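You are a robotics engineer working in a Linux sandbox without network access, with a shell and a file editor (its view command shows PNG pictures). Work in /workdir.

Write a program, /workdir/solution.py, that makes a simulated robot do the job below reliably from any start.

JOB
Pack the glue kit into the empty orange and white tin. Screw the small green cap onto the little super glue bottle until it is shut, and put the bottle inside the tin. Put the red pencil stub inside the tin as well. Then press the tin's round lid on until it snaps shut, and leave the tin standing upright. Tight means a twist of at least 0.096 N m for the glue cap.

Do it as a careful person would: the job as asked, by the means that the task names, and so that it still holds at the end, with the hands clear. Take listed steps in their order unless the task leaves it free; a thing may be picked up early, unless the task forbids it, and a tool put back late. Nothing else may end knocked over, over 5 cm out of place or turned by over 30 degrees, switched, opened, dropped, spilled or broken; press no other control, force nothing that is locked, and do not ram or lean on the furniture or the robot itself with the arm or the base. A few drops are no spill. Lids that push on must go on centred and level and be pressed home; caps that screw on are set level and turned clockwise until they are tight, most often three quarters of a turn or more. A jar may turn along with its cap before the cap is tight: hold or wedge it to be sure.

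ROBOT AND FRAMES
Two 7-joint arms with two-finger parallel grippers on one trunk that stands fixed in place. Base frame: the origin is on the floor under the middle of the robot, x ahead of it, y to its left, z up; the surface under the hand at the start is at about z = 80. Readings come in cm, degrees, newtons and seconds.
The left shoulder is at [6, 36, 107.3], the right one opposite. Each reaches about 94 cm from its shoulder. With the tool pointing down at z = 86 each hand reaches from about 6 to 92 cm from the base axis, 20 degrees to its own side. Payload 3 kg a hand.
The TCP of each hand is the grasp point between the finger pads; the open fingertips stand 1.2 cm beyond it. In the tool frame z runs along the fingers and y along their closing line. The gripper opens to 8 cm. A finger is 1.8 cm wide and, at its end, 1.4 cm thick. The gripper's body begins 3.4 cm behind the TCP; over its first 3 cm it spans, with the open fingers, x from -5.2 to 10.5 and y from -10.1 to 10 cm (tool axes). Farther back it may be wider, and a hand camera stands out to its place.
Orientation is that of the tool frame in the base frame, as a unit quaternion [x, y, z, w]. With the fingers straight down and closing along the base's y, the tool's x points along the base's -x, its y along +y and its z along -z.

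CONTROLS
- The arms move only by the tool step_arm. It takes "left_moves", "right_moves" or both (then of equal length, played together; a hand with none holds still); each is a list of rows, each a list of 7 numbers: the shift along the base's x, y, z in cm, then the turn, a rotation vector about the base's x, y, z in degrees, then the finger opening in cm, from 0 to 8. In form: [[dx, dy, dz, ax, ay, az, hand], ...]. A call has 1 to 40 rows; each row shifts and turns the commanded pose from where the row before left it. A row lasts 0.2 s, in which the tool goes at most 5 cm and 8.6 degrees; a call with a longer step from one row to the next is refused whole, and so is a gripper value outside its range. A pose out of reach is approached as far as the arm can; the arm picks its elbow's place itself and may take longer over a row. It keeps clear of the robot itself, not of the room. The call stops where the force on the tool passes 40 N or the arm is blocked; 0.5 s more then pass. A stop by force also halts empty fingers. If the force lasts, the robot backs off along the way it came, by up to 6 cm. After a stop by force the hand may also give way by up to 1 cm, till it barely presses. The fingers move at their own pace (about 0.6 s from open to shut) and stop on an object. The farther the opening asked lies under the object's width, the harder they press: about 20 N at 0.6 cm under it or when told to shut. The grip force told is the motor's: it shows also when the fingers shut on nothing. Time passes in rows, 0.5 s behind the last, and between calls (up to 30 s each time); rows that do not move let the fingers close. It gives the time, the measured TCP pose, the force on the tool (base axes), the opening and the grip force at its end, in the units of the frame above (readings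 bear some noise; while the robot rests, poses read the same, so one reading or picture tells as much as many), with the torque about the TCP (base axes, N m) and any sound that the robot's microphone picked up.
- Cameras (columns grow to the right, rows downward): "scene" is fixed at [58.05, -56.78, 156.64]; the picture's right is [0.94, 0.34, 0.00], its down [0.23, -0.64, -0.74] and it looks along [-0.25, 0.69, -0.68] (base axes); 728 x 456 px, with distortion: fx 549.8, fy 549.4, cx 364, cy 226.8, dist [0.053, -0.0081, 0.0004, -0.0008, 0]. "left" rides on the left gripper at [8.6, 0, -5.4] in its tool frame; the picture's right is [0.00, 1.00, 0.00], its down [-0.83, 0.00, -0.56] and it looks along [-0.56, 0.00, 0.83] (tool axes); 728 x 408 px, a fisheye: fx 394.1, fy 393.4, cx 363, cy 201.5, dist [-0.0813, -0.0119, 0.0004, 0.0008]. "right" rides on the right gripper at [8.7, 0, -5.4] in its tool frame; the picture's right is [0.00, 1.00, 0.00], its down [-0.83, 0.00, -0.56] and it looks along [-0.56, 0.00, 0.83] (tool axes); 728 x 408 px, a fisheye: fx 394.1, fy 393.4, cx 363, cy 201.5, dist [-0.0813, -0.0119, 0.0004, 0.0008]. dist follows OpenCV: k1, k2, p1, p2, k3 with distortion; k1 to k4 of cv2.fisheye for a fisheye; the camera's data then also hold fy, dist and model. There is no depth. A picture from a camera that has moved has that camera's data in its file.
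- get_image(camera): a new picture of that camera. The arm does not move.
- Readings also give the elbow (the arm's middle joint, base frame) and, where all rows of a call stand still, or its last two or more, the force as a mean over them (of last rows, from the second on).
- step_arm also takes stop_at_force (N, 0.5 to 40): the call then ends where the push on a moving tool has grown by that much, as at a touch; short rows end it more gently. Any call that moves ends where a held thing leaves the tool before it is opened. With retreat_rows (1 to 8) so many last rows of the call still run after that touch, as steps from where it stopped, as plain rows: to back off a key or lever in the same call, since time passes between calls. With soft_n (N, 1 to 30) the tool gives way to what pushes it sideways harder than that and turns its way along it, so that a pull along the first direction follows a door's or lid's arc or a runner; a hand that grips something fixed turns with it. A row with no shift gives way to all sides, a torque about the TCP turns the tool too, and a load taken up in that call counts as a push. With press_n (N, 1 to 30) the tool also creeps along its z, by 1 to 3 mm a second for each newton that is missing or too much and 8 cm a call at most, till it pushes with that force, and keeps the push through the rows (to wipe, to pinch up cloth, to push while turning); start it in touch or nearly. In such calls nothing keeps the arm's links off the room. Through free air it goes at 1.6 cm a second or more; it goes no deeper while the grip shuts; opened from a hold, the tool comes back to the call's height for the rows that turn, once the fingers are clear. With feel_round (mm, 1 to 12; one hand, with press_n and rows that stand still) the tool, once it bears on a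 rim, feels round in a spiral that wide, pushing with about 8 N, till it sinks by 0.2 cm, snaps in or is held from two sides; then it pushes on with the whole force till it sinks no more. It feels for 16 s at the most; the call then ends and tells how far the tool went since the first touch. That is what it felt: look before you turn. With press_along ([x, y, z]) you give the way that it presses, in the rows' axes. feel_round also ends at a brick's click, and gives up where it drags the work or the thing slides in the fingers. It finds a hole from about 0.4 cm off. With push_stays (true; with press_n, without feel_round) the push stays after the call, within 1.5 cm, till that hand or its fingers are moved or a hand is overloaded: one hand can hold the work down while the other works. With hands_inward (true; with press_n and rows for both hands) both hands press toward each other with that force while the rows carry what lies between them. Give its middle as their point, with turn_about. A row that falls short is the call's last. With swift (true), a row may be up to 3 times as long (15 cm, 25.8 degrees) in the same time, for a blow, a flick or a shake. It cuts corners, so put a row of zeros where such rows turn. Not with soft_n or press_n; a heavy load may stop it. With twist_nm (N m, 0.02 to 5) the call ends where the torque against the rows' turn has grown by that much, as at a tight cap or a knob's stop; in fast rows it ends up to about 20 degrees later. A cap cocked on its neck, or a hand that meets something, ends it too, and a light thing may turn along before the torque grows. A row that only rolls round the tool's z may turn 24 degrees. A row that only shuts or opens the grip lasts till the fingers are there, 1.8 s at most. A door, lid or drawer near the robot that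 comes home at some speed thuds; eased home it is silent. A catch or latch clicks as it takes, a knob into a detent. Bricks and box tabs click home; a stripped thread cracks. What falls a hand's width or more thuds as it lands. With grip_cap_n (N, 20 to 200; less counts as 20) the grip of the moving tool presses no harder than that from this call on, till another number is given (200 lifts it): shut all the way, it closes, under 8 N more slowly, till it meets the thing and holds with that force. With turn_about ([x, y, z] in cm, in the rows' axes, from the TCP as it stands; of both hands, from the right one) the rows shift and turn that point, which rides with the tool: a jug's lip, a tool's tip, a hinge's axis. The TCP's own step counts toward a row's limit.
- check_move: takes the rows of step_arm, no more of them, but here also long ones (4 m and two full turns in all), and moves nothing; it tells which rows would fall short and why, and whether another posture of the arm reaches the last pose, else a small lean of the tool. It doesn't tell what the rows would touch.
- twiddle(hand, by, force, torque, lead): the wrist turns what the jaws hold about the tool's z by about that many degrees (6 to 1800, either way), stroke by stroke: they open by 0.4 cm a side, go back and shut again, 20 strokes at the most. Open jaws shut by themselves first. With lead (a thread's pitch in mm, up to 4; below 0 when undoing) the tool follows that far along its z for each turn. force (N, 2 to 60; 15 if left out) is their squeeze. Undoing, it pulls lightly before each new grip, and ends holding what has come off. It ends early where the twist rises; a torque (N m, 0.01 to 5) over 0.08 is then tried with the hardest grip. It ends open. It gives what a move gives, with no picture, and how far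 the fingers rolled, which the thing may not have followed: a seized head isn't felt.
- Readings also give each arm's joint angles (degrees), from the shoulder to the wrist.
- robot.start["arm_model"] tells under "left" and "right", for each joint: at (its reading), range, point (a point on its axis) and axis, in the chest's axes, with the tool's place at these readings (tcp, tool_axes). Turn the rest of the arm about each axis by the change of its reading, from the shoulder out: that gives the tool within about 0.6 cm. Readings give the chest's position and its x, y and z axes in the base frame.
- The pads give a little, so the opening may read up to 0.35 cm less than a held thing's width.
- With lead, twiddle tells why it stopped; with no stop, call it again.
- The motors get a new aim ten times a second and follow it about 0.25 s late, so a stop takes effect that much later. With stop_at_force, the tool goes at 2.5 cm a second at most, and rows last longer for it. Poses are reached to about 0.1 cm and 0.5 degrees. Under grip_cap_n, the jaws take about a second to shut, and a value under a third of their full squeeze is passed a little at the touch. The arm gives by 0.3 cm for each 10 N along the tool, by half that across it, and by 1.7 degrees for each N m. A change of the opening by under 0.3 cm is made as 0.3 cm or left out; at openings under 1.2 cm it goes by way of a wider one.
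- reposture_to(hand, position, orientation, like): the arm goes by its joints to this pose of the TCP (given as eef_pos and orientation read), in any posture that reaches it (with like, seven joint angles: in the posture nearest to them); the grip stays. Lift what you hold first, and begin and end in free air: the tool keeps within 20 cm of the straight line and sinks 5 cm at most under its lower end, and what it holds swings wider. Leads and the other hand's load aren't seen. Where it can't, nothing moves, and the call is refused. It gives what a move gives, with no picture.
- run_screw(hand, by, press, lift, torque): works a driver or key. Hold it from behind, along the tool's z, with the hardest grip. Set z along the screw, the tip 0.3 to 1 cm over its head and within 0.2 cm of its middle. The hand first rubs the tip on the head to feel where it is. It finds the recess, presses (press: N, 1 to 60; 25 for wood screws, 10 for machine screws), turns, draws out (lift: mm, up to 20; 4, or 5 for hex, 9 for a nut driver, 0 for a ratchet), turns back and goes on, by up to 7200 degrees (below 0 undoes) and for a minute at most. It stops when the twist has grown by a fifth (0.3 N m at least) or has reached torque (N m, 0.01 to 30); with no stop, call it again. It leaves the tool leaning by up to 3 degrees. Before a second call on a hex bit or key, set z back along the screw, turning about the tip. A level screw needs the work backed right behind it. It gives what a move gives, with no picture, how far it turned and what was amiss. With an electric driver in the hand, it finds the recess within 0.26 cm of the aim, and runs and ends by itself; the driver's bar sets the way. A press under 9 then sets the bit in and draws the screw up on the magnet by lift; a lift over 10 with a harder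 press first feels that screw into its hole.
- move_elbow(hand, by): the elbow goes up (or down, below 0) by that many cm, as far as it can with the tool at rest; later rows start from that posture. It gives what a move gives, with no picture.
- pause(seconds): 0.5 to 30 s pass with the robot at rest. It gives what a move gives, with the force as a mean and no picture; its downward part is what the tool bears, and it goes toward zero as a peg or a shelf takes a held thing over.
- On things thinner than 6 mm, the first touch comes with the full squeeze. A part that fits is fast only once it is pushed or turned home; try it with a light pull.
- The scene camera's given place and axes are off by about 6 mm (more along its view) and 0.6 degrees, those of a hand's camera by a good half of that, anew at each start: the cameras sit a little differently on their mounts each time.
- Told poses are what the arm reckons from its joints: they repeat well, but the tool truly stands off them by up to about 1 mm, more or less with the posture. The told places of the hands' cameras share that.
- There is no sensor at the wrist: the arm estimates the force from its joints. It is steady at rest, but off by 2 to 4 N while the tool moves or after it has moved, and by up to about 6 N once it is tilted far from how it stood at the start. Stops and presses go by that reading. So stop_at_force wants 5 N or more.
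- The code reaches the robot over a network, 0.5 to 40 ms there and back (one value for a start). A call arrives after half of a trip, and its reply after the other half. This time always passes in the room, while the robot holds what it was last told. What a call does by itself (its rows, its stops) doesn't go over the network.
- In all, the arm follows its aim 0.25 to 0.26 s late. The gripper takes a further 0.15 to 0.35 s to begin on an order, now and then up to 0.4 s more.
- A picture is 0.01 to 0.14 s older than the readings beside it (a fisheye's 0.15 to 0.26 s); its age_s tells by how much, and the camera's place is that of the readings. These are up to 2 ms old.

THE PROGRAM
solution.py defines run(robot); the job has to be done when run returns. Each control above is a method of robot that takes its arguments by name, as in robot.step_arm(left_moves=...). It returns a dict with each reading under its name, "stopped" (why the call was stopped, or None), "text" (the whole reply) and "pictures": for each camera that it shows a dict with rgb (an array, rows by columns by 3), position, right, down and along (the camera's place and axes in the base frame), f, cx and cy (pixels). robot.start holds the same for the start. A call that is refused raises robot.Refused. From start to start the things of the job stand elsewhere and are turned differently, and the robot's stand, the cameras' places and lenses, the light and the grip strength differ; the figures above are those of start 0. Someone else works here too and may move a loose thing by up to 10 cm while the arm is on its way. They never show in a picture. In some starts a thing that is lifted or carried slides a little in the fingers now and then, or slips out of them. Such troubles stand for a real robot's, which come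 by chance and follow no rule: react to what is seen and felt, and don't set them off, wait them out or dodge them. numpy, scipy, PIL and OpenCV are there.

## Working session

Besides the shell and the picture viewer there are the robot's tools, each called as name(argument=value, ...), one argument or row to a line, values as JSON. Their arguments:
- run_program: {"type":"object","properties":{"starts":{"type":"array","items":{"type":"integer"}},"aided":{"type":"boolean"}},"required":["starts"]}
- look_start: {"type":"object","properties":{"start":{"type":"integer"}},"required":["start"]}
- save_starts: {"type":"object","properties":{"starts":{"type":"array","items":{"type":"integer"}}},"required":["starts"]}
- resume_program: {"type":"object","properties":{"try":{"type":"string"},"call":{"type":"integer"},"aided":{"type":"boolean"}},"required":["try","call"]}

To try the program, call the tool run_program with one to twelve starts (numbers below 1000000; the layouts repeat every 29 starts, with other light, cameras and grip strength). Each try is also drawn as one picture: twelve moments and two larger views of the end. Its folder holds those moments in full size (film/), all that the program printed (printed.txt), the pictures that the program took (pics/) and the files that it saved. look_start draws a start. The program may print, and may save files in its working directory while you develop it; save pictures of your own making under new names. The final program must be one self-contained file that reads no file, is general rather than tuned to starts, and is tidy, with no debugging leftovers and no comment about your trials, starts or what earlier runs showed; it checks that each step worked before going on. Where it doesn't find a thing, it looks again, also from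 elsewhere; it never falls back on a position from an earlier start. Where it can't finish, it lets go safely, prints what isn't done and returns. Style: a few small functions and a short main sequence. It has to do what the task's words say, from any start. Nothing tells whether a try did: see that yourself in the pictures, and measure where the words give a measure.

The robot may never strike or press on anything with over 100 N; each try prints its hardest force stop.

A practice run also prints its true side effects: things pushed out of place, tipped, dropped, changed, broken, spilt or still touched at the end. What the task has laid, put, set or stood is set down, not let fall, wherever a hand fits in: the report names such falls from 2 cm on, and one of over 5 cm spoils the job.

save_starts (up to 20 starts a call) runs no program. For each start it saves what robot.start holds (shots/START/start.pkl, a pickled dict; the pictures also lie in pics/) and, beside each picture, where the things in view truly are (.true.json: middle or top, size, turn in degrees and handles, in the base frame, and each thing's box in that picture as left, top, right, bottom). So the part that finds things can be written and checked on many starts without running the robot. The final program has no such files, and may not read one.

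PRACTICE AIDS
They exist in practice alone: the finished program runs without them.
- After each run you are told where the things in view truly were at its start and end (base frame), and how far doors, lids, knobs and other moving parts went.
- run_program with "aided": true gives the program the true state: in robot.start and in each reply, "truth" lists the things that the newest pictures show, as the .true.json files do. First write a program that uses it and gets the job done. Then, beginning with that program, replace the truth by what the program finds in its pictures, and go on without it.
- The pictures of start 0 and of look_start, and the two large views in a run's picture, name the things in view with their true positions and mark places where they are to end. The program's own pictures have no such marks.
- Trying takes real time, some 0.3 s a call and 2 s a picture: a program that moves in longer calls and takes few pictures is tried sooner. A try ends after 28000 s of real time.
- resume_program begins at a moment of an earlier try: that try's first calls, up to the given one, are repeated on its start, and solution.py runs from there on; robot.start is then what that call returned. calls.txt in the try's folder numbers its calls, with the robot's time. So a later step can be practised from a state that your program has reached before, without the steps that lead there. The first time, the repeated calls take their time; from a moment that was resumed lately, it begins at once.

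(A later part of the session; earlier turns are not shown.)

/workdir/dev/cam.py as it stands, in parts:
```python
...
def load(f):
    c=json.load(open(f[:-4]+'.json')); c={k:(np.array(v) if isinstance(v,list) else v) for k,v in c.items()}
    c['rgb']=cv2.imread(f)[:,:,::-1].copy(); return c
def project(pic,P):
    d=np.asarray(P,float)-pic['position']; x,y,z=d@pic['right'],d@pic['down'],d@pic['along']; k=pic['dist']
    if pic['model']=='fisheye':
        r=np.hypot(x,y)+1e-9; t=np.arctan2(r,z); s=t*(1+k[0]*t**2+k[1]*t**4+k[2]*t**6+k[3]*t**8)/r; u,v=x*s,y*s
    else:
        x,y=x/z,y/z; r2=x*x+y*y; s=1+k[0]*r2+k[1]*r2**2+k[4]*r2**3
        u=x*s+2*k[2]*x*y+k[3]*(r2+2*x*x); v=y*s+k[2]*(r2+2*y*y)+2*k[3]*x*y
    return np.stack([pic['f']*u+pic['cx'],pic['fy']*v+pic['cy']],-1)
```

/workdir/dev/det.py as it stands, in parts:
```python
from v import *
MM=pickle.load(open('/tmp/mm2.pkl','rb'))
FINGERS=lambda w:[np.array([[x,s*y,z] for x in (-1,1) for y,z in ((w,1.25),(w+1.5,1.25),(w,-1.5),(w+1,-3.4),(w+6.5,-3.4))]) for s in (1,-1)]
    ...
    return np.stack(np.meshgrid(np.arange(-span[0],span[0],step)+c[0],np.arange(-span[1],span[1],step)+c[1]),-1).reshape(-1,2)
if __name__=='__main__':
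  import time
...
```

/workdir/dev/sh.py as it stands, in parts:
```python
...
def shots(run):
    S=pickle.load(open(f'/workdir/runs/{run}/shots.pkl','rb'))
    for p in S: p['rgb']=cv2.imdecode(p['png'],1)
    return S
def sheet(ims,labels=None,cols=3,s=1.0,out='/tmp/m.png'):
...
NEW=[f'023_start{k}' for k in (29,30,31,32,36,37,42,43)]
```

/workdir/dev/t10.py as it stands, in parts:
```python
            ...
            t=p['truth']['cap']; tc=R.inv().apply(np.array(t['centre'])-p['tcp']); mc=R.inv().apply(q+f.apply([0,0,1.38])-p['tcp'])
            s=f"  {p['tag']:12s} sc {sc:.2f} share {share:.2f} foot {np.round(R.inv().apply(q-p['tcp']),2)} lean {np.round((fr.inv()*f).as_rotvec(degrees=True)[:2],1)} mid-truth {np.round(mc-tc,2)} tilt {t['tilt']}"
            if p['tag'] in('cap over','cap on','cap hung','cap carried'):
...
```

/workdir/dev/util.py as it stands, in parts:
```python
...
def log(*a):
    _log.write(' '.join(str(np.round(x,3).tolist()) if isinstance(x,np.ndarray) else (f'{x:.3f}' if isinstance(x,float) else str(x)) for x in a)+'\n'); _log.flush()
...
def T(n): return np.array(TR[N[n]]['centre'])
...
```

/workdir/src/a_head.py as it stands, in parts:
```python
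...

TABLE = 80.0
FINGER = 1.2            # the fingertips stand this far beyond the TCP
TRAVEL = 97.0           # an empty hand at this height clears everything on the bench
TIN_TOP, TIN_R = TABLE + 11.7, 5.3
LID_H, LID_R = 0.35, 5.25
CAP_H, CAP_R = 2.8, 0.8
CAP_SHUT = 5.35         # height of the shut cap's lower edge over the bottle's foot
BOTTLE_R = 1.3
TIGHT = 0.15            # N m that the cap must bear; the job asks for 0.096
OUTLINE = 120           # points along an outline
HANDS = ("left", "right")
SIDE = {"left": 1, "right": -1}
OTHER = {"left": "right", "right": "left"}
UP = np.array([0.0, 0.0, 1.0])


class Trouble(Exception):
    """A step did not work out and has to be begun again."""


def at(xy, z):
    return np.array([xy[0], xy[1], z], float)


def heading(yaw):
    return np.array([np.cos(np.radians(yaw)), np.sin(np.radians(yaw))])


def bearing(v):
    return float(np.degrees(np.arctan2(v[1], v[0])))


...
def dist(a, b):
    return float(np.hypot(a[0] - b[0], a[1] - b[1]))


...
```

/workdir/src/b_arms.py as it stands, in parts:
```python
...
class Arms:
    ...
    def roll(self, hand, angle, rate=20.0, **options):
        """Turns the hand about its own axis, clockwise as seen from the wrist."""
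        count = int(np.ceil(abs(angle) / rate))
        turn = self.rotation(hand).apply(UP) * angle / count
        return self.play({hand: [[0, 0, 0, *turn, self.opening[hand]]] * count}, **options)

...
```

View /tmp/m.png

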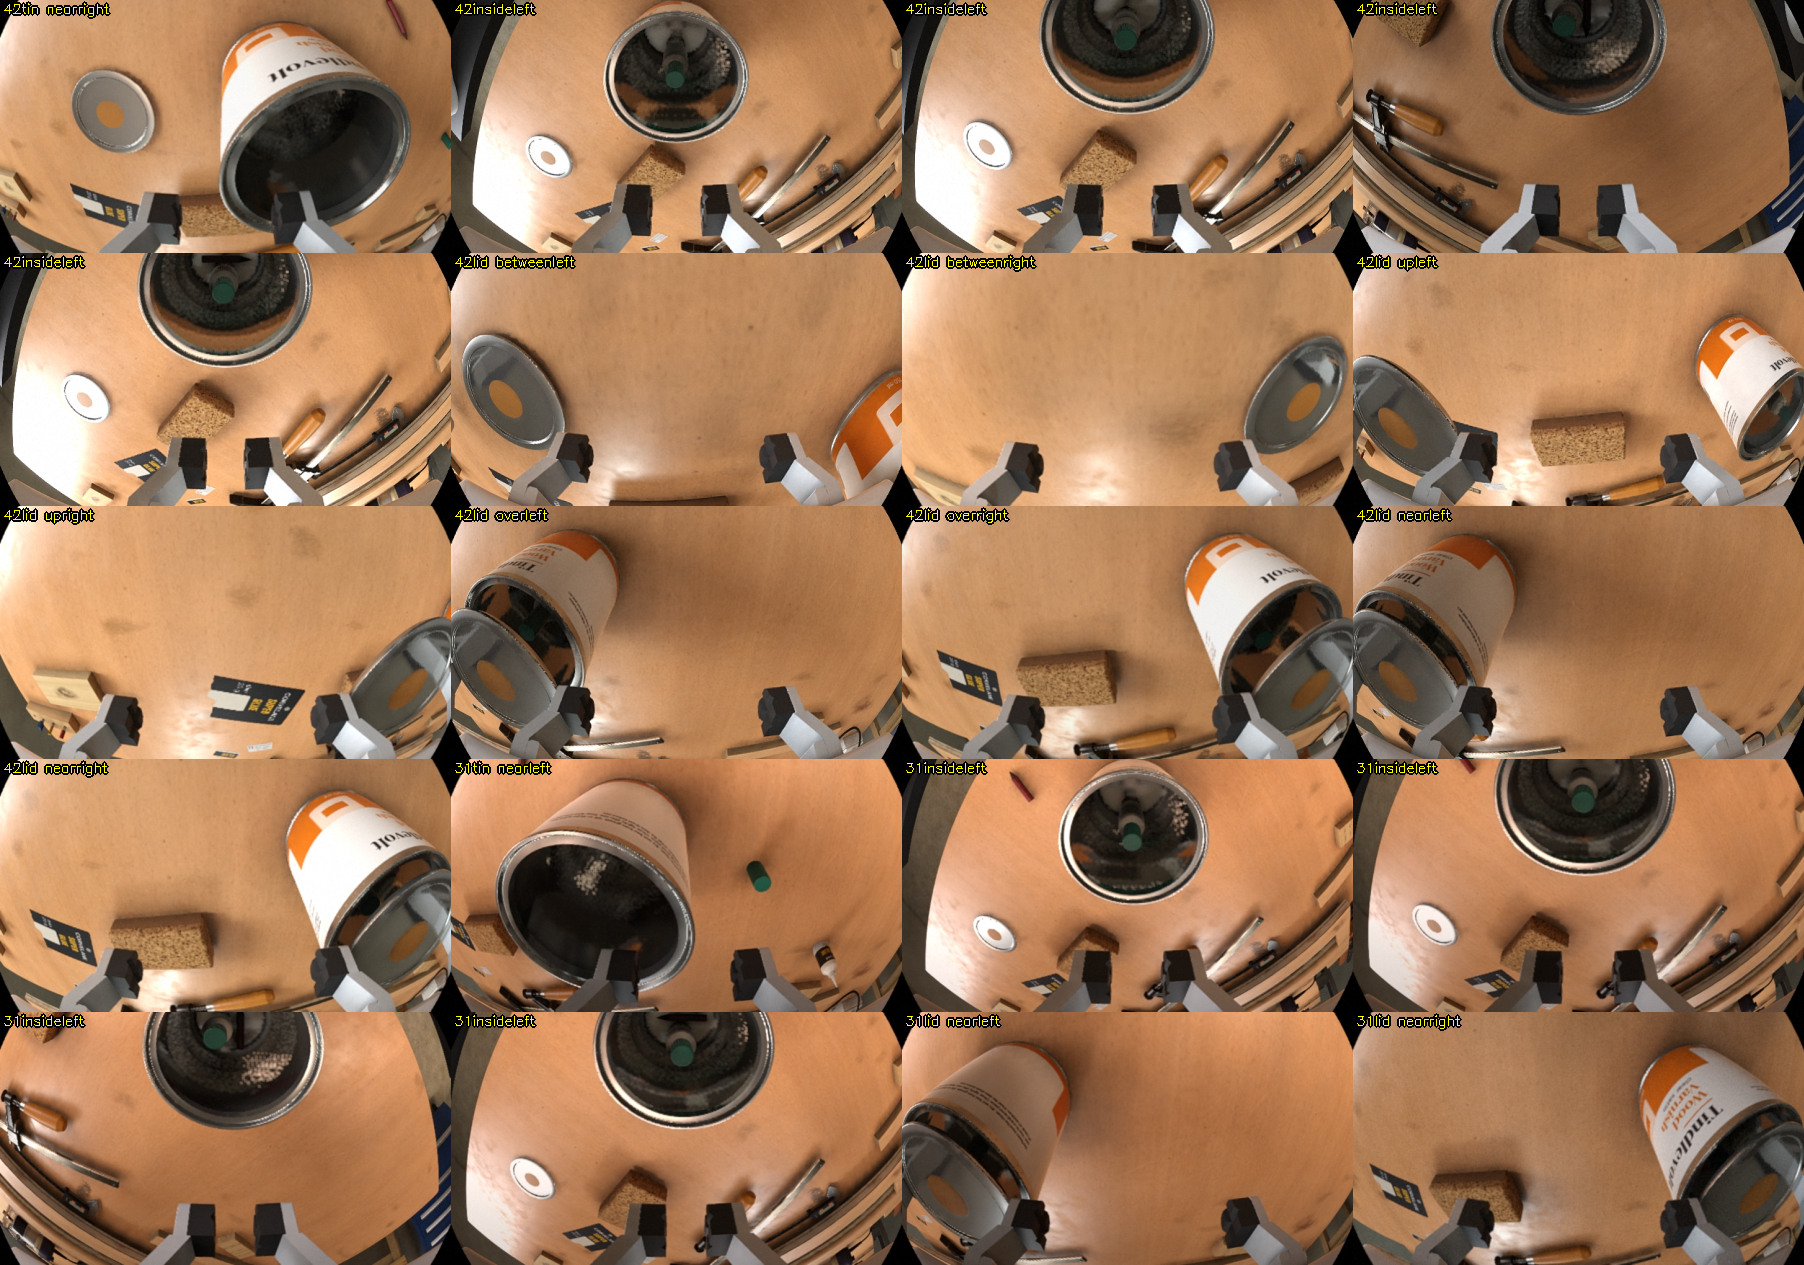

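```bash
cd /workdir; cat > src/c_view.py <<'E'


# ---------------------------------------------------------------- pictures and outlines

def sample(image, pixels):
    """The image's values at these pixels; NaN outside it."""
    flat = np.nan_to_num(pixels, nan=-9).reshape(-1, 2).astype(np.float32)
    rows = np.pad(flat, ((0, -len(flat) % 500), (0, 0))).reshape(-1, 500, 2)
    values = cv2.remap(image, rows, None, cv2.INTER_LINEAR, borderValue=(np.nan,) * 4)
    return values.reshape((-1,) + image.shape[2:])[:len(flat)].reshape(pixels.shape[:-1] + image.shape[2:])


class View:
    """A hand camera's picture, without the fingers. `mount` is the shift and turn that put its told pose right."""

    def __init__(self, picture, mount, fingers):
        self.picture, self.mount = picture, mount
        self.axes = np.array([picture["right"], picture["down"], picture["along"]])
        self.rgb = picture["rgb"].astype(np.float32)
        red, green, blue = np.log(cv2.GaussianBlur(self.rgb, (0, 0), 0.8) + 8).transpose(2, 0, 1)
        warmth, hue, light = red - blue, red + blue - 2 * green, (red + green + blue) / 3
        wood = warmth > 0.5 * np.percentile(warmth, 90)
        hue -= np.median(hue[wood])
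        grey = np.clip(1 - warmth / np.median(warmth[wood]), -1, 1)
        self.tones = np.dstack([np.minimum(-1.5 * hue, grey + 0.3), 1.2 * hue, grey, light - np.median(light[wood])])
        rows, columns = np.indices(grey.shape)
        hidden = np.uint8(np.hypot(columns - picture["cx"], rows - picture["cy"]) > 0.95 * picture["f"])
        for finger in fingers:
            cv2.fillPoly(hidden, [np.int32(self.outline(finger)[1])], 1)
        self.rgb[hidden > 0] = self.tones[hidden > 0] = np.nan

    def mask(self, tone, low, high):
        """0 where the tone is at `low`, 1 where it is at `high`."""
        return np.clip((self.tones[..., tone] - low) / (high - low), 0, 1)

    def pose(self, mount=None):
        mount = self.mount if mount is None else mount
        return (self.picture["position"] + mount[:3] @ self.axes,
                Rotation.from_rotvec(mount[3:], degrees=True).as_matrix() @ self.axes)

    def project(self, points, mount=None):
        position, axes = self.pose(mount)
        seen, lens = (points - position) @ axes.T, self.picture
        off_axis = np.hypot(seen[..., 0], seen[..., 1]) + 1e-9
        angle = np.minimum(np.arctan2(off_axis, seen[..., 2]), 1.5)
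        bent = angle * np.polyval([*lens["dist"][::-1], 1], angle ** 2) / off_axis
        return seen[..., :2] * bent[..., None] * [lens["f"], lens["fy"]] + [lens["cx"], lens["cy"]]

    def read(self, points):
        """The four tones seen toward these points."""
        return np.moveaxis(sample(self.tones, self.project(points)), -1, 0)

    def outline(self, solid, count=OUTLINE):
        """Points along a convex solid's outline, their pixels, and the outward normals there."""
        position, axes = self.pose()
        rays = (solid - position) / np.linalg.norm(solid - position, axis=1)[:, None]
        ahead = rays.mean(0)
        across = np.cross(axes[1], ahead)
        flat = np.c_[rays @ across, rays @ np.cross(ahead, across)] / (rays @ ahead)[:, None]
        loop = cv2.convexHull(flat.astype(np.float32) * 1000, returnPoints=False).ravel()
        loop = np.r_[loop, loop[0]]
        way = np.r_[0, np.cumsum(np.linalg.norm(np.diff(rays[loop], axis=0), axis=1))]
        steps = np.linspace(0, way[-1], count, endpoint=False)
        points = np.stack([np.interp(steps, way, solid[loop, k]) for k in range(3)], 1)
        pixels = self.project(points)
        normals = (np.roll(pixels, -1, 0) - np.roll(pixels, 1, 0))[:, ::-1] * [1, -1]
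        return points, pixels, normals / (np.linalg.norm(normals, axis=1)[:, None] + 1e-9)

    def contrast(self, solid, mask, shifts):
        """For each shift of the solid, how much more of the mask lies just inside its outline than outside."""
        points, _, normals = self.outline(solid, 48)
        pixels = self.project(points + shifts[:, None])
        return np.nan_to_num(sample(mask, pixels - 2.5 * normals) - sample(mask, pixels + 2.5 * normals)).mean(1)

    def edges(self, solid, reach):
        """Outline points, their normals, and the pixels of the sharpest edge within reach of each."""
        points, pixels, normals = self.outline(solid)
        offsets = np.arange(-reach - 1.5, reach + 1.6, 0.5)
        lines = pixels[:, None] + offsets[:, None] * normals[:, None]
        along = normals[:, None, ::-1] * [-1, 1]
        colours = sum(sample(self.rgb, lines + k * along) for k in (-1, 0, 1)) / 3
        steps = np.linalg.norm(colours[:, 4:] - colours[:, :-4], axis=2)
        steps = np.where(np.isnan(steps).any(1)[:, None], 0, steps)
        best = np.argmax(steps[:, 1:-1], 1) + 1
        before, peak, after = (steps[np.arange(len(best)), best + k] for k in (-1, 0, 1))
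        found = (peak > 14) & (peak >= before) & (peak >= after)
        shift = offsets[best + 2] + 0.25 * (after - before) / (2 * peak - before - after + 1e-6)
        return points[found], normals[found], (pixels + shift[:, None] * normals)[found]

    def misses(self, edges, points, mount=None):
        """How far the points lie off the edges found for them, in pixels."""
        _, normals, pixels = edges
        return ((self.project(points, mount) - pixels) * normals).sum(1)


def search(views, shape, place, spans, frame=UPRIGHT):
    """The place, within these spans along the frame's axes, where the shape stands out most, and its contrast."""
    masks = [(view, frame.apply(solid), view.mask(*tone)) for view in views for solid, tone in shape]
    for share, count in ((1, 31), (0.1, 9)):
        steps = np.meshgrid(*[np.linspace(-span, span, count if span else 1) * share for span in spans])
        shifts = frame.apply(np.stack(steps, -1).reshape(-1, 3))
        scores = np.mean([view.contrast(solid + place, mask, shifts) for view, solid, mask in masks], 0)
        place = place + shifts[np.argmax(scores)]
    return place, scores.max()


def fit(views, shape, place, freedom=(1, 1, 0, 0, 0), frame=UPRIGHT):
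    """Fits a shape's outlines to the edges in the views, from a close guess; gives its place and frame.

    `freedom` is how far it may be expected to lie off along the frame's axes, and to lean about the first two.
    """
    def moved(change):
        change = change * freedom
        return place + frame.apply(change[:3]), frame * Rotation.from_rotvec([*change[3:], 0], degrees=True)

    def residuals(change):
        origin, turn = moved(change)
        return np.concatenate([*(view.misses(edges, turn.apply(own) + origin) for view, edges, own in seen), 3 * change])

    change = np.zeros(5)
    for reach in (3.5, 2.0):
        origin, turn = moved(change)
        seen = [(view, view.edges(turn.apply(solid) + origin, reach)) for view in views for solid, _ in shape]
        seen = [(view, edges, turn.inv().apply(edges[0] - origin)) for view, edges in seen if len(edges[0])]
        change = least_squares(residuals, change, loss="cauchy", f_scale=0.6).x
    return moved(change)


def fit_mount(views, shape, places):
    """The camera mount with which the views agree on one place of a thing, that place, and the worst miss."""
    def misses(x):
        return [view.misses(edges, edges[0] - place + [*x[6:], TABLE], x[:6]) for view, edges, place in seen]

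    def residuals(x):
        return np.concatenate([*misses(x), np.tile(x[:6] * [0.55, 0.55, 0.55, 0.8, 0.8, 0.8], 40)])

    seen = [(view, view.edges(shape[0][0] + place, 3.0), place) for view, place in zip(views, places)]
    x = np.r_[views[0].mount, np.mean(places, 0)[:2]]
    for loss in ("soft_l1", "cauchy"):
        x = least_squares(residuals, x, loss=loss, f_scale=0.6).x
    return x[:6], at(x[6:], TABLE), max(np.median(abs(miss)) if len(miss) else np.inf for miss in misses(x))
E
cat > src/d_things.py <<'E'


# ---------------------------------------------------------------- what the things look like

def turned(*profile):
    """The corners of a solid of revolution, from its (radius, height) pairs."""
    return np.vstack([arc(radius, height, 72) for radius, height in profile])


def arc(radius, height, count, half=180, middle=0):
    angles = np.radians(middle + half * ((np.arange(count) + 0.5) * 2 / count - 1))
    return np.c_[radius * np.cos(angles), radius * np.sin(angles), np.full(count, height)]


# A shape is a list of solids, each with the tone that sets it off from what lies round it.
CAP = [(turned((0.81, 0), (0.81, 2.71), (0.77, 2.75)), (GREEN, 0, 0.75))]
BOTTLE = [(turned((1.27, 1.22), (1.27, 3.75)), (LIGHT, 0, -0.8)),
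          (turned((1.27, 3.75), (1.27, 4.49), (1.15, 4.75), (0.6, 5.3), (0.55, 5.8)), (LIGHT, -0.8, 0)),
          (turned((1.27, 4.49), (1.15, 4.75), (0.6, 5.3), (0.55, 5.8)), (GREY, 0, 0.5))]
TIN = [(turned((4.555, 11.54)), (LIGHT, 0, -1.0)), (turned((5.27, 11.6)), (GREY, 0, 0.6))]
TIN_WALL = [(turned((5.27, 0.1), (5.27, 11.6)), (GREY, 0, 0.6))]
LID = [(turned((1.62, 0.05)), (GREY, 0.7, 0)), (turned((4.94, 0.15)), (GREY, 0, 0.6))]
SHAPES = {"cap": CAP, "bottle": BOTTLE, "tin": TIN, "lid": LID, "fitted cap": CAP, "laid lid": LID}


def finger_solids(width):
    """The two fingers, in the tool's frame."""
    profile = ((0, FINGER), (1.5, FINGER), (0, -1.5), (1, -3.4), (6.5, -3.4))
    return [np.array([[x, side * (width / 2 + y), z] for x in (-1, 1) for y, z in profile]) for side in (1, -1)]


def most(values, share):
    """The level that this share of the values reaches; NaN where too few of them are seen."""
    count = np.sum(~np.isnan(values), 0)
    level = np.take_along_axis(np.sort(values, 0), ((1 - share) * count).astype(int)[None], 0)[0]
    return np.where(count >= 0.6 * len(values), level, np.nan)


def probes(view, spots):
    """Gives a reader of the tones at points round each spot, whose x runs toward the camera."""
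    toward = (view.pose()[0] - spots) * [1, 1, 0]
    toward /= np.linalg.norm(toward, axis=1)[:, None] + 1e-9
    axes = np.stack([toward, np.cross(UP, toward), np.broadcast_to(UP, spots.shape)])
    return lambda *arcs: view.read(spots + np.tensordot(np.vstack(arcs), axes, 1))


# A sign rates, from about 0 to 1, how much each spot looks like the foot of a thing.
def tin_sign(read):
    inside, outside, foot = read(arc(4.0, 11.6, 16)), read(arc(5.9, 11.6, 16)), read(arc(6.4, 0, 6, 80))
    mouth = np.minimum(1.5 * most(outside[LIGHT] - inside[LIGHT], 0.7), 2 * most(inside[GREY], 0.75))
    return np.minimum(mouth, np.nan_to_num(2 + 3 * most(-abs(foot[GREY]), 0.45), nan=2))


def lid_sign(read):
    dot, metal, outside = read(arc(1.1, 0, 6)), read(arc(2.3, 0, 8), arc(4.3, 0, 12)), read(arc(5.9, 0, 12))
    rings = 2 * (most(metal[GREY], 0.85) + np.minimum(most(-dot[GREY], 0.8), most(-outside[GREY], 0.5)))
    return np.minimum(rings, 1.5 + 1.5 * most(metal[LIGHT], 0.5))


def cap_sign(read):
    return read(arc(0.4, 1.0, 3), arc(0.4, 1.8, 3))[GREEN].mean(0)


def pencil_sign(read):
    return np.minimum(read(arc(0.15, 0.4, 3))[RED].mean(0), 2 + 4 * most(-abs(read(arc(3.3, 0, 8))[GREY]), 0.45))


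def bottle_sign(read):
    top, label = read(arc(0.8, 5.0, 6)), read(arc(1.27, 1.9, 4, 50), arc(1.27, 3.0, 4, 50))
    beside = read(arc(2.0, 4.5, 8, 130, 180), arc(2.1, 2.0, 2))
    bright = most(top[LIGHT], 0.75)
    return np.min([0.5 + bright + most(-label[LIGHT], 0.6), 2 + 3 * bright,
                   3 * (most(top[GREY], 0.75) + most(-abs(beside[GREY]), 0.8))], 0)


SIGNS = {"tin": (tin_sign, TABLE), "lid": (lid_sign, TABLE), "laid lid": (lid_sign, TIN_TOP),
         "cap": (cap_sign, TABLE), "fitted cap": (cap_sign, TABLE + CAP_SHUT),
         "bottle": (bottle_sign, TABLE), "pencil": (pencil_sign, TABLE)}


def rate(view, name):
    """The sign of a thing over all the bench."""
    sign, z = SIGNS[name]
    return np.nan_to_num(sign(probes(view, GRID + [0, 0, z - TABLE]))).reshape(GRID_SIZE).astype(np.float32)


def best_spot(ratings, name):
    """Where at least two views see the thing, or None."""
    agreed = np.sort([cv2.dilate(rating, np.ones((5, 5))) for rating in ratings], 0)[-2]
    support = cv2.GaussianBlur(np.clip(ratings, 0, 1).sum(0), (0, 0), 1.0) * (agreed > 0.9 * agreed.max())
    return at(GRID[np.argmax(support)], SIGNS[name][1]) if agreed.max() > 0.6 else None


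def bare_wood(view):
    """Where this view sees nothing on the bench."""
    light = cv2.GaussianBlur(view.tones[..., LIGHT], (0, 0), 1.0)
    slope = np.hypot(*np.gradient(light))
    plain = np.float32((slope < 0.025) & (abs(view.tones[..., GREY]) < 0.35))
    seen = sample(cv2.erode(plain, np.ones((5, 5))), view.project(GRID)) > 0.5
    return seen.reshape(GRID_SIZE)


def pencil_pose(view, guess):
    """The middle of the pencil's red part and the bearing of its axis, or None."""
    steps = np.arange(-4.5, 4.5, 0.08)
    spots = at(guess, TABLE + 0.4) + np.stack(np.meshgrid(steps, steps, [0]), -1).reshape(len(steps), -1, 3)
    count, blobs, stats, _ = cv2.connectedComponentsWithStats(np.uint8(view.read(spots)[RED] > 0.4))
    if count < 2:
        return None
    red = spots[blobs == 1 + np.argmax(stats[1:, cv2.CC_STAT_AREA])]
    spread, axes = np.linalg.eigh(np.cov(red[:, :2].T) + 1e-9) if len(red) > 100 else ([0, 0], None)
    return (at(red.mean(0), TABLE), bearing(axes[:, 1])) if 0.8 < np.sqrt(spread[1]) < 1.7 else None
E
python3 - <<'E'
s=open('/workdir/src/a_head.py').read()
a=s.index('TABLE = 80.0'); b=s.index('class Trouble')
s=s[:a]+'''TABLE = 80.0
FINGER = 1.2            # the fingertips stand this far beyond the TCP
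TRAVEL = 97.0           # an empty hand at this height clears everything on the bench
TIN_TOP, TIN_R = TABLE + 11.7, 5.3
CAP_H = 2.8
CAP_SHUT = 5.35         # height of the shut cap's lower edge over the bottle's foot
WIDTHS = {"cap": 1.57, "bottle": 2.43, "pencil": 0.65, "tin": 0.43}     # as the jaws read them
HANDS = ("left", "right")
SIDE = {"left": 1, "right": -1}
OTHER = {"left": "right", "right": "left"}
UP, UPRIGHT = np.array([0.0, 0.0, 1.0]), Rotation.identity()
GREEN, RED, GREY, LIGHT = range(4)      # a picture's tones, each 0 on the bench's wood
OUTLINE = 120           # points along an outline
CELL, GRID_SIZE = 0.4, (170, 290)       # the spots of the bench that are searched
GRID = np.c_[np.indices(GRID_SIZE).reshape(2, -1).T * CELL + [22, -58], np.full(np.prod(GRID_SIZE), TABLE)]


'''+s[b:]
open('/workdir/src/a_head.py','w').write(s)
E
cat > dev/v.py <<'E'
import sys; sys.path.insert(0,'/workdir/dev')
from sh import *
for f in ('a_head','c_view','d_things'): exec(open(f'/workdir/src/{f}.py').read())
MM=pickle.load(open('/tmp/mm2.pkl','rb'))
def tp(p,n): return np.array(p['truth'][n]['centre'])
def mk(p,r=None):
    m=p['mount'] if 'mount' in p else MM.get(r,{}).get(p['cam'],np.zeros(6))*(p['tag']!='survey')
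    R=Rotation.from_quat(p['quat']); return View(p,m,[R.apply(s)+p['tcp'] for s in finger_solids(p['width'])])
def draw(v,solids,edges=(),s=3,pad=15):
    P=[v.outline(x)[1] for x in solids]; A=np.vstack(P); lo=np.maximum(A.min(0)-pad,0).astype(int); hi=(A.max(0)+pad).astype(int)
    im=cv2.resize(v.picture['rgb'][lo[1]:hi[1],lo[0]:hi[0]],None,fx=s,fy=s,interpolation=cv2.INTER_CUBIC)
    for q in A: cv2.circle(im,tuple(np.round(((q-lo+0.5)*s-0.5)*16).astype(int)),12,(0,80,255),-1,cv2.LINE_AA,4)
    for e in edges:
        for q in e: cv2.circle(im,tuple(np.round(((q-lo+0.5)*s-0.5)*16).astype(int)),12,(255,255,0),-1,cv2.LINE_AA,4)
    return im
E
cp /tmp/mm2.pkl dev/mm2.pkl; sed -i "s#/tmp/mm2.pkl#/workdir/dev/mm2.pkl#" dev/v.py
cat > dev/t13.py <<'E'
from v import *
import collections
rng=np.random.default_rng(0); R=collections.defaultdict(list)
TAGS={'tin':'tin','tin near':'tin','bottle over tin':'tin','pencil over tin':'tin','lid over':'tin','inside':'tin','cap':'cap','bottle':'bottle','cap over':'bottle','cap hung':'bottle','lid':'lid','lid between':'lid','lid laid':'lid','lid up':'lid'}
for r in NEW:
    S=shots(r)
    for p in S:
        n=TAGS.get(p['tag'])
        if not n or p['cam'] not in MM[r] or n not in p['seen']: continue
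        v=mk(p,r); c=at(tp(p,n),p['truth'][n]['foot_top_z'][0]); sp=2.5 if p['tcp'][2]>90 else 1.2
        g=c+[*rng.uniform(-.7,.7,2)*sp,0]; q,sc=search([v],SHAPES[n],g,(sp,sp,0)); q,_=fit([v],SHAPES[n],q)
        a=rng.uniform(0,360); _,bad=search([v],SHAPES[n],c+[*heading(a)*rng.uniform(2*sp,9),0],(sp,sp,0))
        R[p['tag']].append((sc,bad,dist(q,c)))
for k,x in R.items():
    x=np.array(x); print(f'{k:16s} n={len(x)} true min {x[:,0].min():.2f} med {np.median(x[:,0]):.2f} | false max {x[:,1].max():.2f} | err med {np.median(x[:,2]):.2f} worst',np.round(np.sort(x[:,2])[-3:],2))
E
cd dev; time python3 t13.py
```

```text
tin              n=27 true min 0.28 med 0.44 | false max 0.07 | err med 0.16 worst [0.26 0.41 0.43]
tin near         n=8 true min 0.11 med 0.35 | false max 0.07 | err med 0.24 worst [0.25 0.26 0.28]
cap              n=48 true min 0.74 med 0.90 | false max 0.07 | err med 0.04 worst [0.1 0.1 0.1]
pencil over tin  n=6 true min 0.34 med 0.37 | false max 0.06 | err med 0.16 worst [0.16 0.2  0.22]
inside           n=22 true min 0.23 med 0.31 | false max 0.07 | err med 0.09 worst [0.14 0.14 0.16]
lid              n=28 true min 0.60 med 0.91 | false max 0.17 | err med 0.11 worst [0.13 0.14 0.14]
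lid between      n=12 true min 0.04 med 0.78 | false max 0.19 | err med 0.13 worst [0.21 0.21 0.22]
bottle           n=21 true min 0.32 med 0.37 | false max 0.15 | err med 0.05 worst [0.08 0.09 0.09]
cap over         n=7 true min 0.32 med 0.34 | false max 0.09 | err med 0.05 worst [0.06 0.08 0.08]
bottle over tin  n=5 true min 0.42 med 0.46 | false max 0.09 | err med 0.15 worst [0.15 0.16 0.21]
lid up           n=8 true min 0.45 med 0.60 | false max 0.26 | err med 0.29 worst [0.37 0.38 0.43]
lid over         n=8 true min 0.19 med 0.23 | false max 0.14 | err med 0.12 worst [0.17 0.2  0.23]
lid laid         n=4 true min 0.59 med 0.61 | false max 0.14 | err med 0.11 worst [0.08 0.14 0.17]
cap hung         n=13 true min 0.29 med 0.35 | false max 0.10 | err med 0.06 worst [0.07 0.08 0.09]
real	0m22.880s
user	0m22.659s
sys	0m0.360s
```

```bash
cd /workdir/dev; cat > t14.py <<'E'
from v import *
ims=[];L=[]
for r in NEW:
    S=shots(r)
    for p in S:
        if p['tag'] not in('tin','tin near','lid over') or p['cam'] not in MM[r] or 'tin' not in p['seen']: continue
        v=mk(p,r); c=at(tp(p,'tin'),80); q0,sc=search([v],TIN,c,(2,2,0)); q,_=fit([v],TIN,q0); R=Rotation.from_quat(p['quat']).inv()
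        print(r[-2:],p['tag'],p['cam'],round(p['tcp'][2]),f'{sc:.2f}',np.round(R.apply(q0-c)[:2],2),np.round(R.apply(q-c)[:2],2),np.round(R.apply(fit([v],TIN,c)[0]-c)[:2],2),np.round((q-c)[:2],2))
        if p['tag']=='tin' and len(ims)<6 and r[-2:] in('31','42','37'): ims.append(draw(v,[s+c for s,_ in TIN],[v.edges(s+c,5)[2] for s,_ in TIN],s=2))
sheet(ims,None,3)
E
python3 t14.py
```

```text
29 tin right 99 0.47 [0.13 0.08] [0.15 0.1 ] [0.14 0.1 ] [-0.14  0.1 ]
29 tin near right 94 0.34 [ 0.08 -0.05] [0.11 0.06] [0.09 0.08] [-0.11  0.06]
29 tin right 99 0.42 [0.08 0.05] [ 0.18 -0.  ] [ 0.17 -0.01] [-0.18 -0.  ]
29 tin left 98 0.45 [0.06 0.06] [0.15 0.06] [0.12 0.05] [-0.15 -0.06]
30 tin left 99 0.43 [0.08 0.08] [0.14 0.03] [0.14 0.03] [-0.14  0.03]
30 tin near left 94 0.34 [0.13 0.08] [0.19 0.16] [ 0.05 -0.01] [-0.19  0.16]
30 tin left 99 0.51 [0.13 0.08] [0.17 0.12] [0.11 0.07] [-0.17  0.12]
30 tin left 102 0.47 [0.09 0.02] [0.14 0.03] [0.14 0.03] [-0.08  0.13]
30 tin left 98 0.36 [ 0.09 -0.02] [0.16 0.  ] [ 0.01 -0.03] [-0.11 -0.11]
30 lid over left 95 0.22 [0.1  0.08] [0.03 0.09] [0.03 0.09] [-0.03  0.09]
30 lid over right 95 0.25 [ 0.17 -0.32] [ 0.16 -0.16] [ 0.13 -0.17] [-0.16 -0.16]
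31 tin left 99 0.45 [0.05 0.05] [ 0.09 -0.01] [ 0.09 -0.01] [-0.09 -0.01]
31 tin near left 94 0.37 [0.08 0.05] [ 0.03 -0.03] [ 0.03 -0.05] [-0.03 -0.03]
31 tin left 99 0.53 [0.05 0.08] [0.09 0.13] [0.03 0.08] [-0.09  0.13]
31 tin left 102 0.49 [0.09 0.09] [0.11 0.06] [0.11 0.06] [-0.03  0.12]
31 tin left 98 0.37 [0.07 0.  ] [ 0.09 -0.  ] [ 0.09 -0.  ] [-0.06 -0.07]
31 lid over left 95 0.23 [0.   0.13] [0.02 0.11] [0.02 0.11] [-0.02  0.11]
31 lid over right 95 0.20 [ 0.22 -0.18] [ 0.17 -0.05] [ 0.15 -0.06] [-0.17 -0.05]
32 tin left 99 0.41 [0.05 0.08] [0.1  0.03] [0.1  0.03] [-0.1   0.03]
32 tin near left 94 0.11 [-0.05  0.1 ] [-0.08  0.12] [-0.08  0.12] [0.08 0.12]
32 tin left 99 0.28 [ 0.22 -0.05] [ 0.43 -0.04] [-0.21 -0.01] [-0.43 -0.04]
36 tin right 99 0.44 [ 0.18 -0.08] [ 0.17 -0.13] [ 0.07 -0.04] [-0.17 -0.13]
36 tin near right 94 0.15 [0.53 0.  ] [ 0.69 -0.05] [-0.    0.01] [-0.69 -0.05]
36 tin right 99 0.44 [ 0.27 -0.  ] [ 0.13 -0.1 ] [ 0.13 -0.1 ] [-0.13 -0.1 ]
36 tin left 102 0.43 [ 0.12 -0.  ] [0.2  0.04] [0.2  0.04] [-0.11  0.17]
36 tin right 98 0.47 [ 0.15 -0.15] [ 0.19 -0.12] [ 0.1  -0.05] [-0.04 -0.22]
37 tin left 99 0.44 [0.05 0.13] [0.09 0.08] [0.09 0.08] [-0.09  0.08]
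37 tin near left 94 0.39 [0.05 0.13] [0.1  0.22] [-0.07  0.03] [-0.1   0.22]
37 tin left 99 0.53 [0.   0.08] [0.03 0.16] [0.03 0.15] [-0.03  0.16]
37 tin left 102 0.44 [0.06 0.13] [0.09 0.1 ] [0.09 0.1 ] [0.01 0.14]
37 tin left 98 0.37 [0. 0.] [ 0.04 -0.02] [ 0.04 -0.02] [-0.01 -0.04]
37 lid over left 95 0.26 [-0.05  0.18] [-0.09  0.1 ] [-0.09  0.11] [0.09 0.1 ]
37 lid over right 95 0.25 [-0.   -0.08] [-0.06  0.01] [-0.06  0.01] [0.06 0.01]
42 tin right 99 0.41 [ 0.27 -0.  ] [ 0.26 -0.  ] [0.05 0.05] [-0.26 -0.  ]
42 tin near right 94 0.39 [ 0.22 -0.13] [ 0.22 -0.1 ] [0.04 0.03] [-0.22 -0.1 ]
42 tin right 99 0.46 [ 0.13 -0.08] [ 0.16 -0.05] [0.06 0.02] [-0.16 -0.05]
42 tin left 102 0.46 [ 0.13 -0.06] [ 0.15 -0.05] [ 0.15 -0.05] [-0.14  0.07]
42 tin left 98 0.34 [ 0.19 -0.  ] [0.19 0.03] [-0.04  0.05] [-0.16 -0.11]
42 lid over left 96 0.24 [0.08 0.08] [0.05 0.05] [0.05 0.05] [-0.05  0.05]
42 lid over right 96 0.18 [ 0.55 -0.7 ] [ 0.57 -0.7 ] [ 0.14 -0.14] [-0.57 -0.7 ]
43 tin left 99 0.41 [0.08 0.  ] [0.17 0.  ] [0.   0.02] [-0.17  0.  ]
43 tin near left 94 0.42 [0.08 0.22] [0.13 0.25] [-0.03  0.02] [-0.13  0.25]
43 tin left 99 0.57 [0.08 0.13] [0.14 0.2 ] [-0.02  0.04] [-0.14  0.2 ]
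```

View /tmp/m.png

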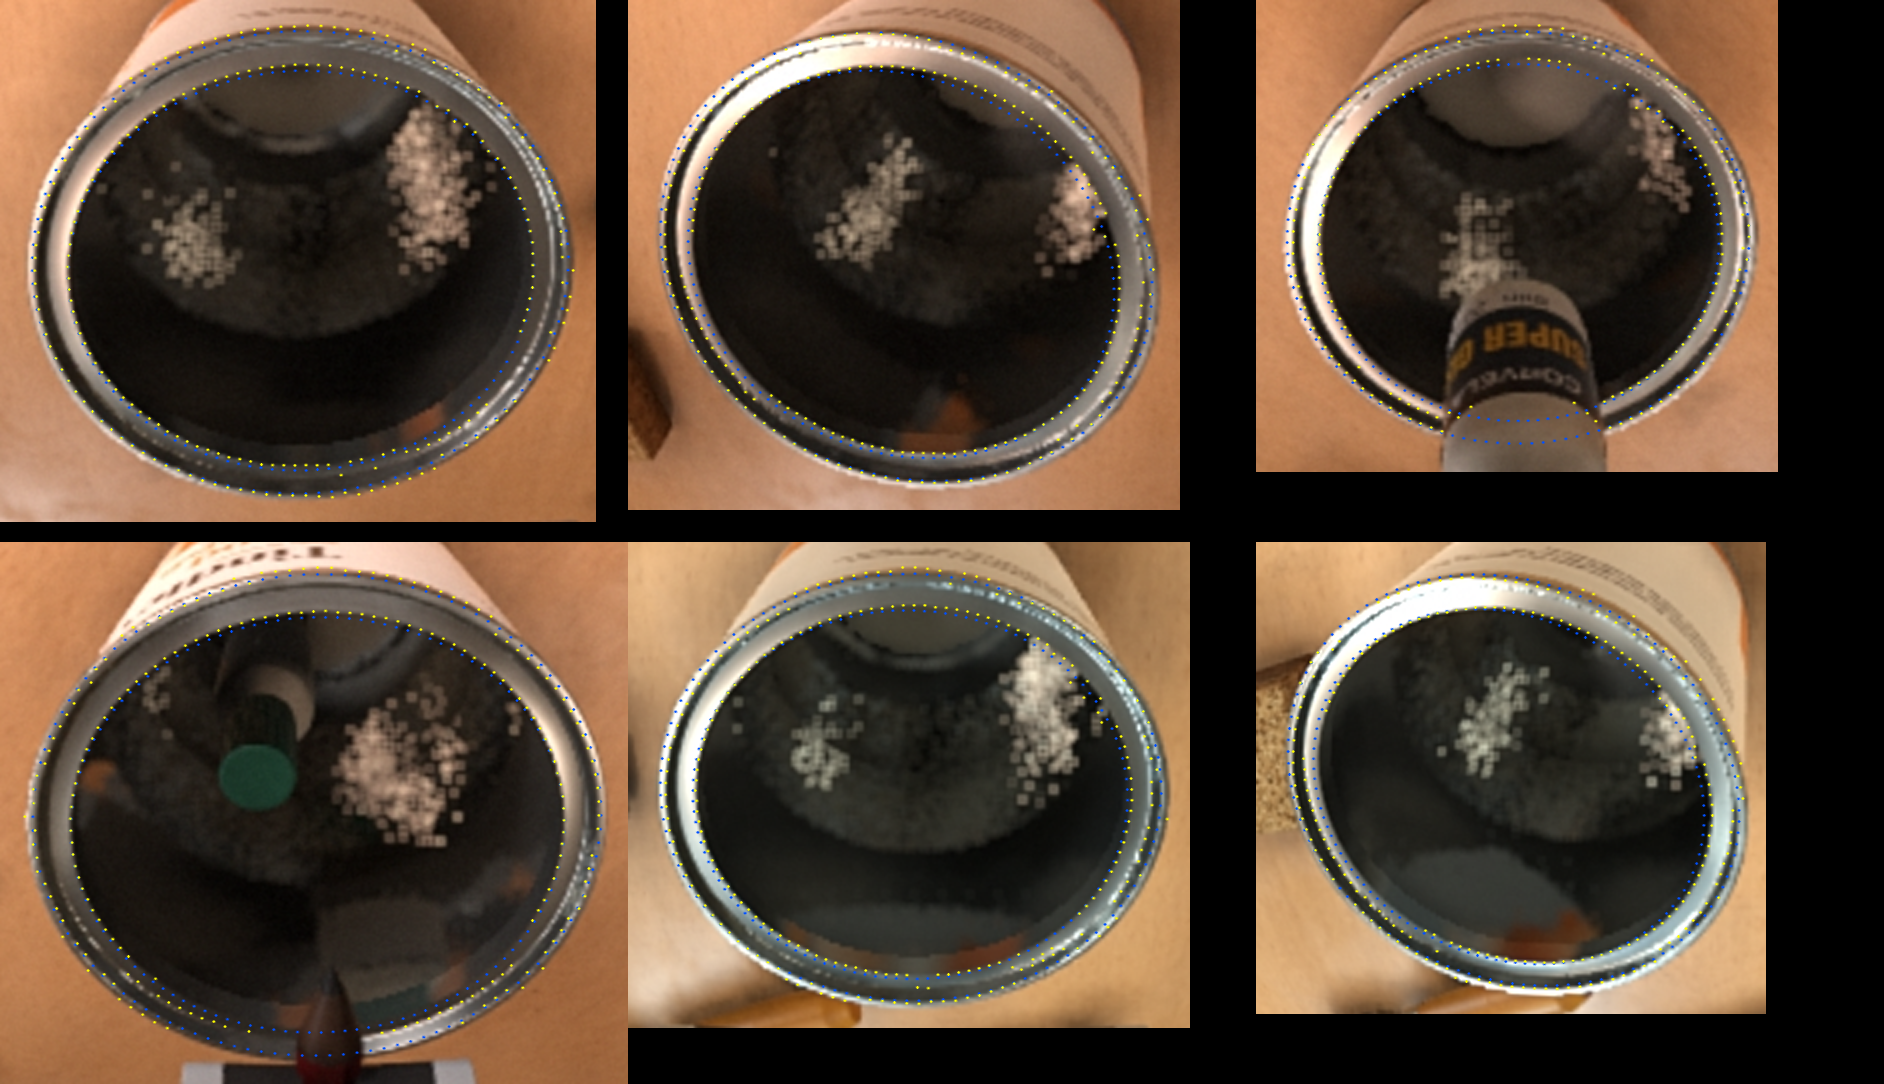

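```bash
cd /workdir/dev; cat > dims.py <<'E'
from v import *
from scipy.spatial import cKDTree
def dimfit(obs0,make,x0,reach=2.5,it=2):
    x=np.array(x0,float)
    for _ in range(it):
        obs=[(v,k,q,v.edges(s+q,reach)[2]) for v,q in obs0 for k,s in enumerate(make(x))]
        def res(x):
            Ss=make(x); out=[]
            for v,k,q,px in obs:
                _,P,Nn=v.outline(Ss[k]+q,400); i=cKDTree(P).query(px)[1]; out.append(((P[i]-px)*Nn[i]).sum(1))
            return np.concatenate(out+[(x-x0)*10])
        s=least_squares(res,x,loss='cauchy',f_scale=1.0,x_scale=0.1,jac=lambda x:np.stack([(res(x+e)-res(x-e))/0.02 for e in np.eye(len(x))*0.01],1),max_nfev=6); x=s.x
        print(np.round(x,3),np.median(abs(s.fun)),np.mean(abs(s.fun)<0.8))
    return x
if __name__=='__main__':
    O=[]
    for r in NEW:
        for p in shots(r):
            if p['tag'] in('tin','inside') and p['cam'] in MM[r] and 'tin' in p['seen'] and r[-2:]!='32': O.append((mk(p,r),at(tp(p,'tin'),80)))
    dimfit(O,lambda x:[turned((x[0],x[1])),turned((x[2],x[3]),(x[2],x[4]))],[4.58,11.38,5.29,11.45,11.62],reach=4,it=3)
E
time python3 dims.py
```

```text
[ 4.623 11.315  5.206 10.988 11.634] 1.0808774318752483 0.38684181231214515
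[ 4.625 11.31   5.173 10.806 11.672] 1.097478750530676 0.37364461163974333
[ 4.625 11.311  5.168 10.781 11.68 ] 1.1012186305828877 0.3681783243658724
real	0m17.935s
user	0m15.470s
sys	0m2.658s
```

```bash
cd /workdir/dev; cat > t15.py <<'E'
from v import *
O=[]
for r in NEW:
    for p in shots(r):
        if p['tag'] in('tin','inside','tin near','lid over') and p['cam'] in MM[r] and 'tin' in p['seen'] and r[-2:]!='32': O.append((mk(p,r),at(tp(p,'tin'),80),Rotation.from_quat(p['quat']).inv(),p['tag']))
D=(LIGHT,0,-1.0); G=(GREY,0,0.6)
for name,sh in dict(a=[(turned((4.62,11.31)),D),(turned((5.25,11.35),(5.25,11.62)),G)],b=[(turned((4.62,11.31)),D)],c=[(turned((4.62,11.31)),(LIGHT,-0.3,-1.3)),(turned((5.27,11.6)),(LIGHT,0,-0.8))],d=[(turned((4.62,11.31)),(LIGHT,-0.5,-1.5)),(turned((5.22,11.2),(5.25,11.62)),G)],e=[(turned((4.6,11.35)),(LIGHT,-0.3,-1.3)),(turned((5.27,11.5),(5.25,11.62)),G)]).items():
    E=[];C=[];T=[]
    for v,c,R,t in O:
        q0,sc=search([v],sh,c+[.5,.7,0],(2,2,0)); E.append(R.apply(fit([v],sh,q0)[0]-c)[:2]); C.append(sc); T.append(t)
    E=np.array(E);C=np.array(C);T=np.array(T)
    print(name,*[f"| {t} {np.round(np.median(E[T==t],0),2)} {np.round(np.sort(np.linalg.norm(E[T==t],axis=1))[[-3,-1]],2)} c {C[T==t].min():.2f}" for t in('tin','inside','tin near','lid over')])
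E
time python3 t15.py
```

```text
a | tin [0.02 0.03] [0.13 0.22] c 0.32 | inside [-0.    0.04] [0.13 0.14] c 0.25 | tin near [0.01 0.03] [0.14 0.29] c 0.16 | lid over [-0.01 -0.02] [0.16 0.63] c 0.18
b | tin [0.01 0.03] [0.14 0.15] c 0.33 | inside [-0.02  0.04] [0.13 0.14] c 0.31 | tin near [0.02 0.03] [0.14 0.27] c 0.21 | lid over [ 0.36 -0.11] [0.55 0.62] c 0.23
c | tin [0.02 0.03] [0.17 0.23] c 0.25 | inside [-0.    0.04] [0.13 0.14] c 0.25 | tin near [0.02 0.05] [0.13 0.26] c 0.12 | lid over [0.26 0.03] [0.55 0.67] c 0.15
d | tin [0.02 0.03] [0.14 0.22] c 0.30 | inside [-0.01  0.04] [0.13 0.14] c 0.24 | tin near [0.01 0.04] [0.14 0.4 ] c 0.10 | lid over [-0.08 -0.09] [0.23 0.62] c 0.18
e | tin [0.05 0.03] [0.17 0.23] c 0.34 | inside [0.   0.04] [0.13 0.13] c 0.23 | tin near [0.05 0.07] [0.14 0.35] c 0.13 | lid over [0.03 0.05] [0.14 0.66] c 0.19
real	0m23.614s
user	0m19.742s
sys	0m4.060s
```

```bash
cd /workdir/dev; sed -i 's/^TIN = .*/TIN = [(turned((4.62, 11.31)), (LIGHT, 0, -1.0)), (turned((5.25, 11.35), (5.25, 11.62)), (GREY, 0, 0.6))]/' ../src/d_things.py; cat > t16.py <<'E'
from v import *
import time
ims=[]
for r in NEW:
    S=shots(r); V=[mk(p,r) for p in S[:2]]; out=r[-2:]; t=time.time()
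    for n in SIGNS:
        R=[rate(v,n) for v in V]; q=best_spot(R,n); ag=np.sort([cv2.dilate(x,np.ones((5,5))) for x in R],0)[-2].ravel()
        if n in S[0]['truth']:
            c=tp(S[1],n); far=np.linalg.norm(GRID[:,:2]-c[:2],axis=1)>5
            out+=f" | {n} {'-' if q is None else round(dist(q,c),1)} {ag[~far].max():.2f}/{ag[far].max():.2f}"
        else: out+=f" | {n} {ag.max():.2f}"
    pp=[pencil_pose(v,tp(S[1],'pencil')) for v in V]
    print(out,[x and round((x[1]-S[1]['truth']['pencil']['yaw']+90)%180-90) for x in pp],round(time.time()-t,1))
    B=[bare_wood(v) for v in V]; ims.append(np.dstack([B[0],B[1],B[0]|B[1]])*255)
sheet([i.astype(np.uint8) for i in ims],None,4,1.5)
E
time python3 t16.py
```

```text
29 | tin 0.7 1.07/0.13 | lid 0.6 1.20/0.40 | laid lid 0.00 | cap 0.9 1.06/0.15 | fitted cap 0.26 | bottle 0.9 0.60/0.10 | pencil 0.5 0.73/0.17 [-1, 0] 5.6
30 | tin 0.4 1.08/0.04 | lid 0.2 1.16/0.31 | laid lid 0.00 | cap 0.4 1.09/0.15 | fitted cap 0.42 | bottle 0.4 1.04/0.25 | pencil 0.3 0.61/0.16 [-2, 0] 3.0
31 | tin 0.1 1.12/0.08 | lid 0.4 1.30/0.47 | laid lid 0.00 | cap - 0.05/0.16 | fitted cap 0.15 | bottle 0.4 1.34/0.33 | pencil 0.6 0.69/0.17 [1, 1] 3.0
32 | tin - 0.00/0.09 | lid 1.3 1.32/0.45 | laid lid 0.00 | cap 0.6 1.12/0.17 | fitted cap 0.55 | bottle 0.8 0.76/0.31 | pencil - 0.53/0.18 [-2, 0] 3.0
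36 | tin 0.1 1.16/0.04 | lid 0.4 1.12/0.49 | laid lid 0.01 | cap 0.0 1.03/0.17 | fitted cap 0.14 | bottle 0.7 1.08/0.41 | pencil - 0.45/0.20 [None, -1] 3.0
37 | tin 0.3 1.35/0.09 | lid 0.3 1.33/0.43 | laid lid 0.00 | cap 0.3 1.16/0.15 | fitted cap 0.62 | bottle 0.5 0.97/0.09 | pencil 0.4 0.67/0.14 [0, 1] 3.5
42 | tin 0.7 1.40/0.14 | lid 0.7 1.29/0.35 | laid lid 0.02 | cap 0.6 1.12/0.14 | fitted cap 0.49 | bottle 1.0 1.10/0.17 | pencil 0.5 0.82/0.16 [None, 2] 3.3
43 | tin 0.4 1.07/0.04 | lid 0.6 1.15/0.56 | laid lid 0.01 | cap 0.4 1.04/0.16 | fitted cap 0.61 | bottle 1.0 0.95/0.12 | pencil 0.3 0.72/0.18 [0, 0] 2.4
real	0m30.536s
user	0m40.594s
sys	0m8.824s
```

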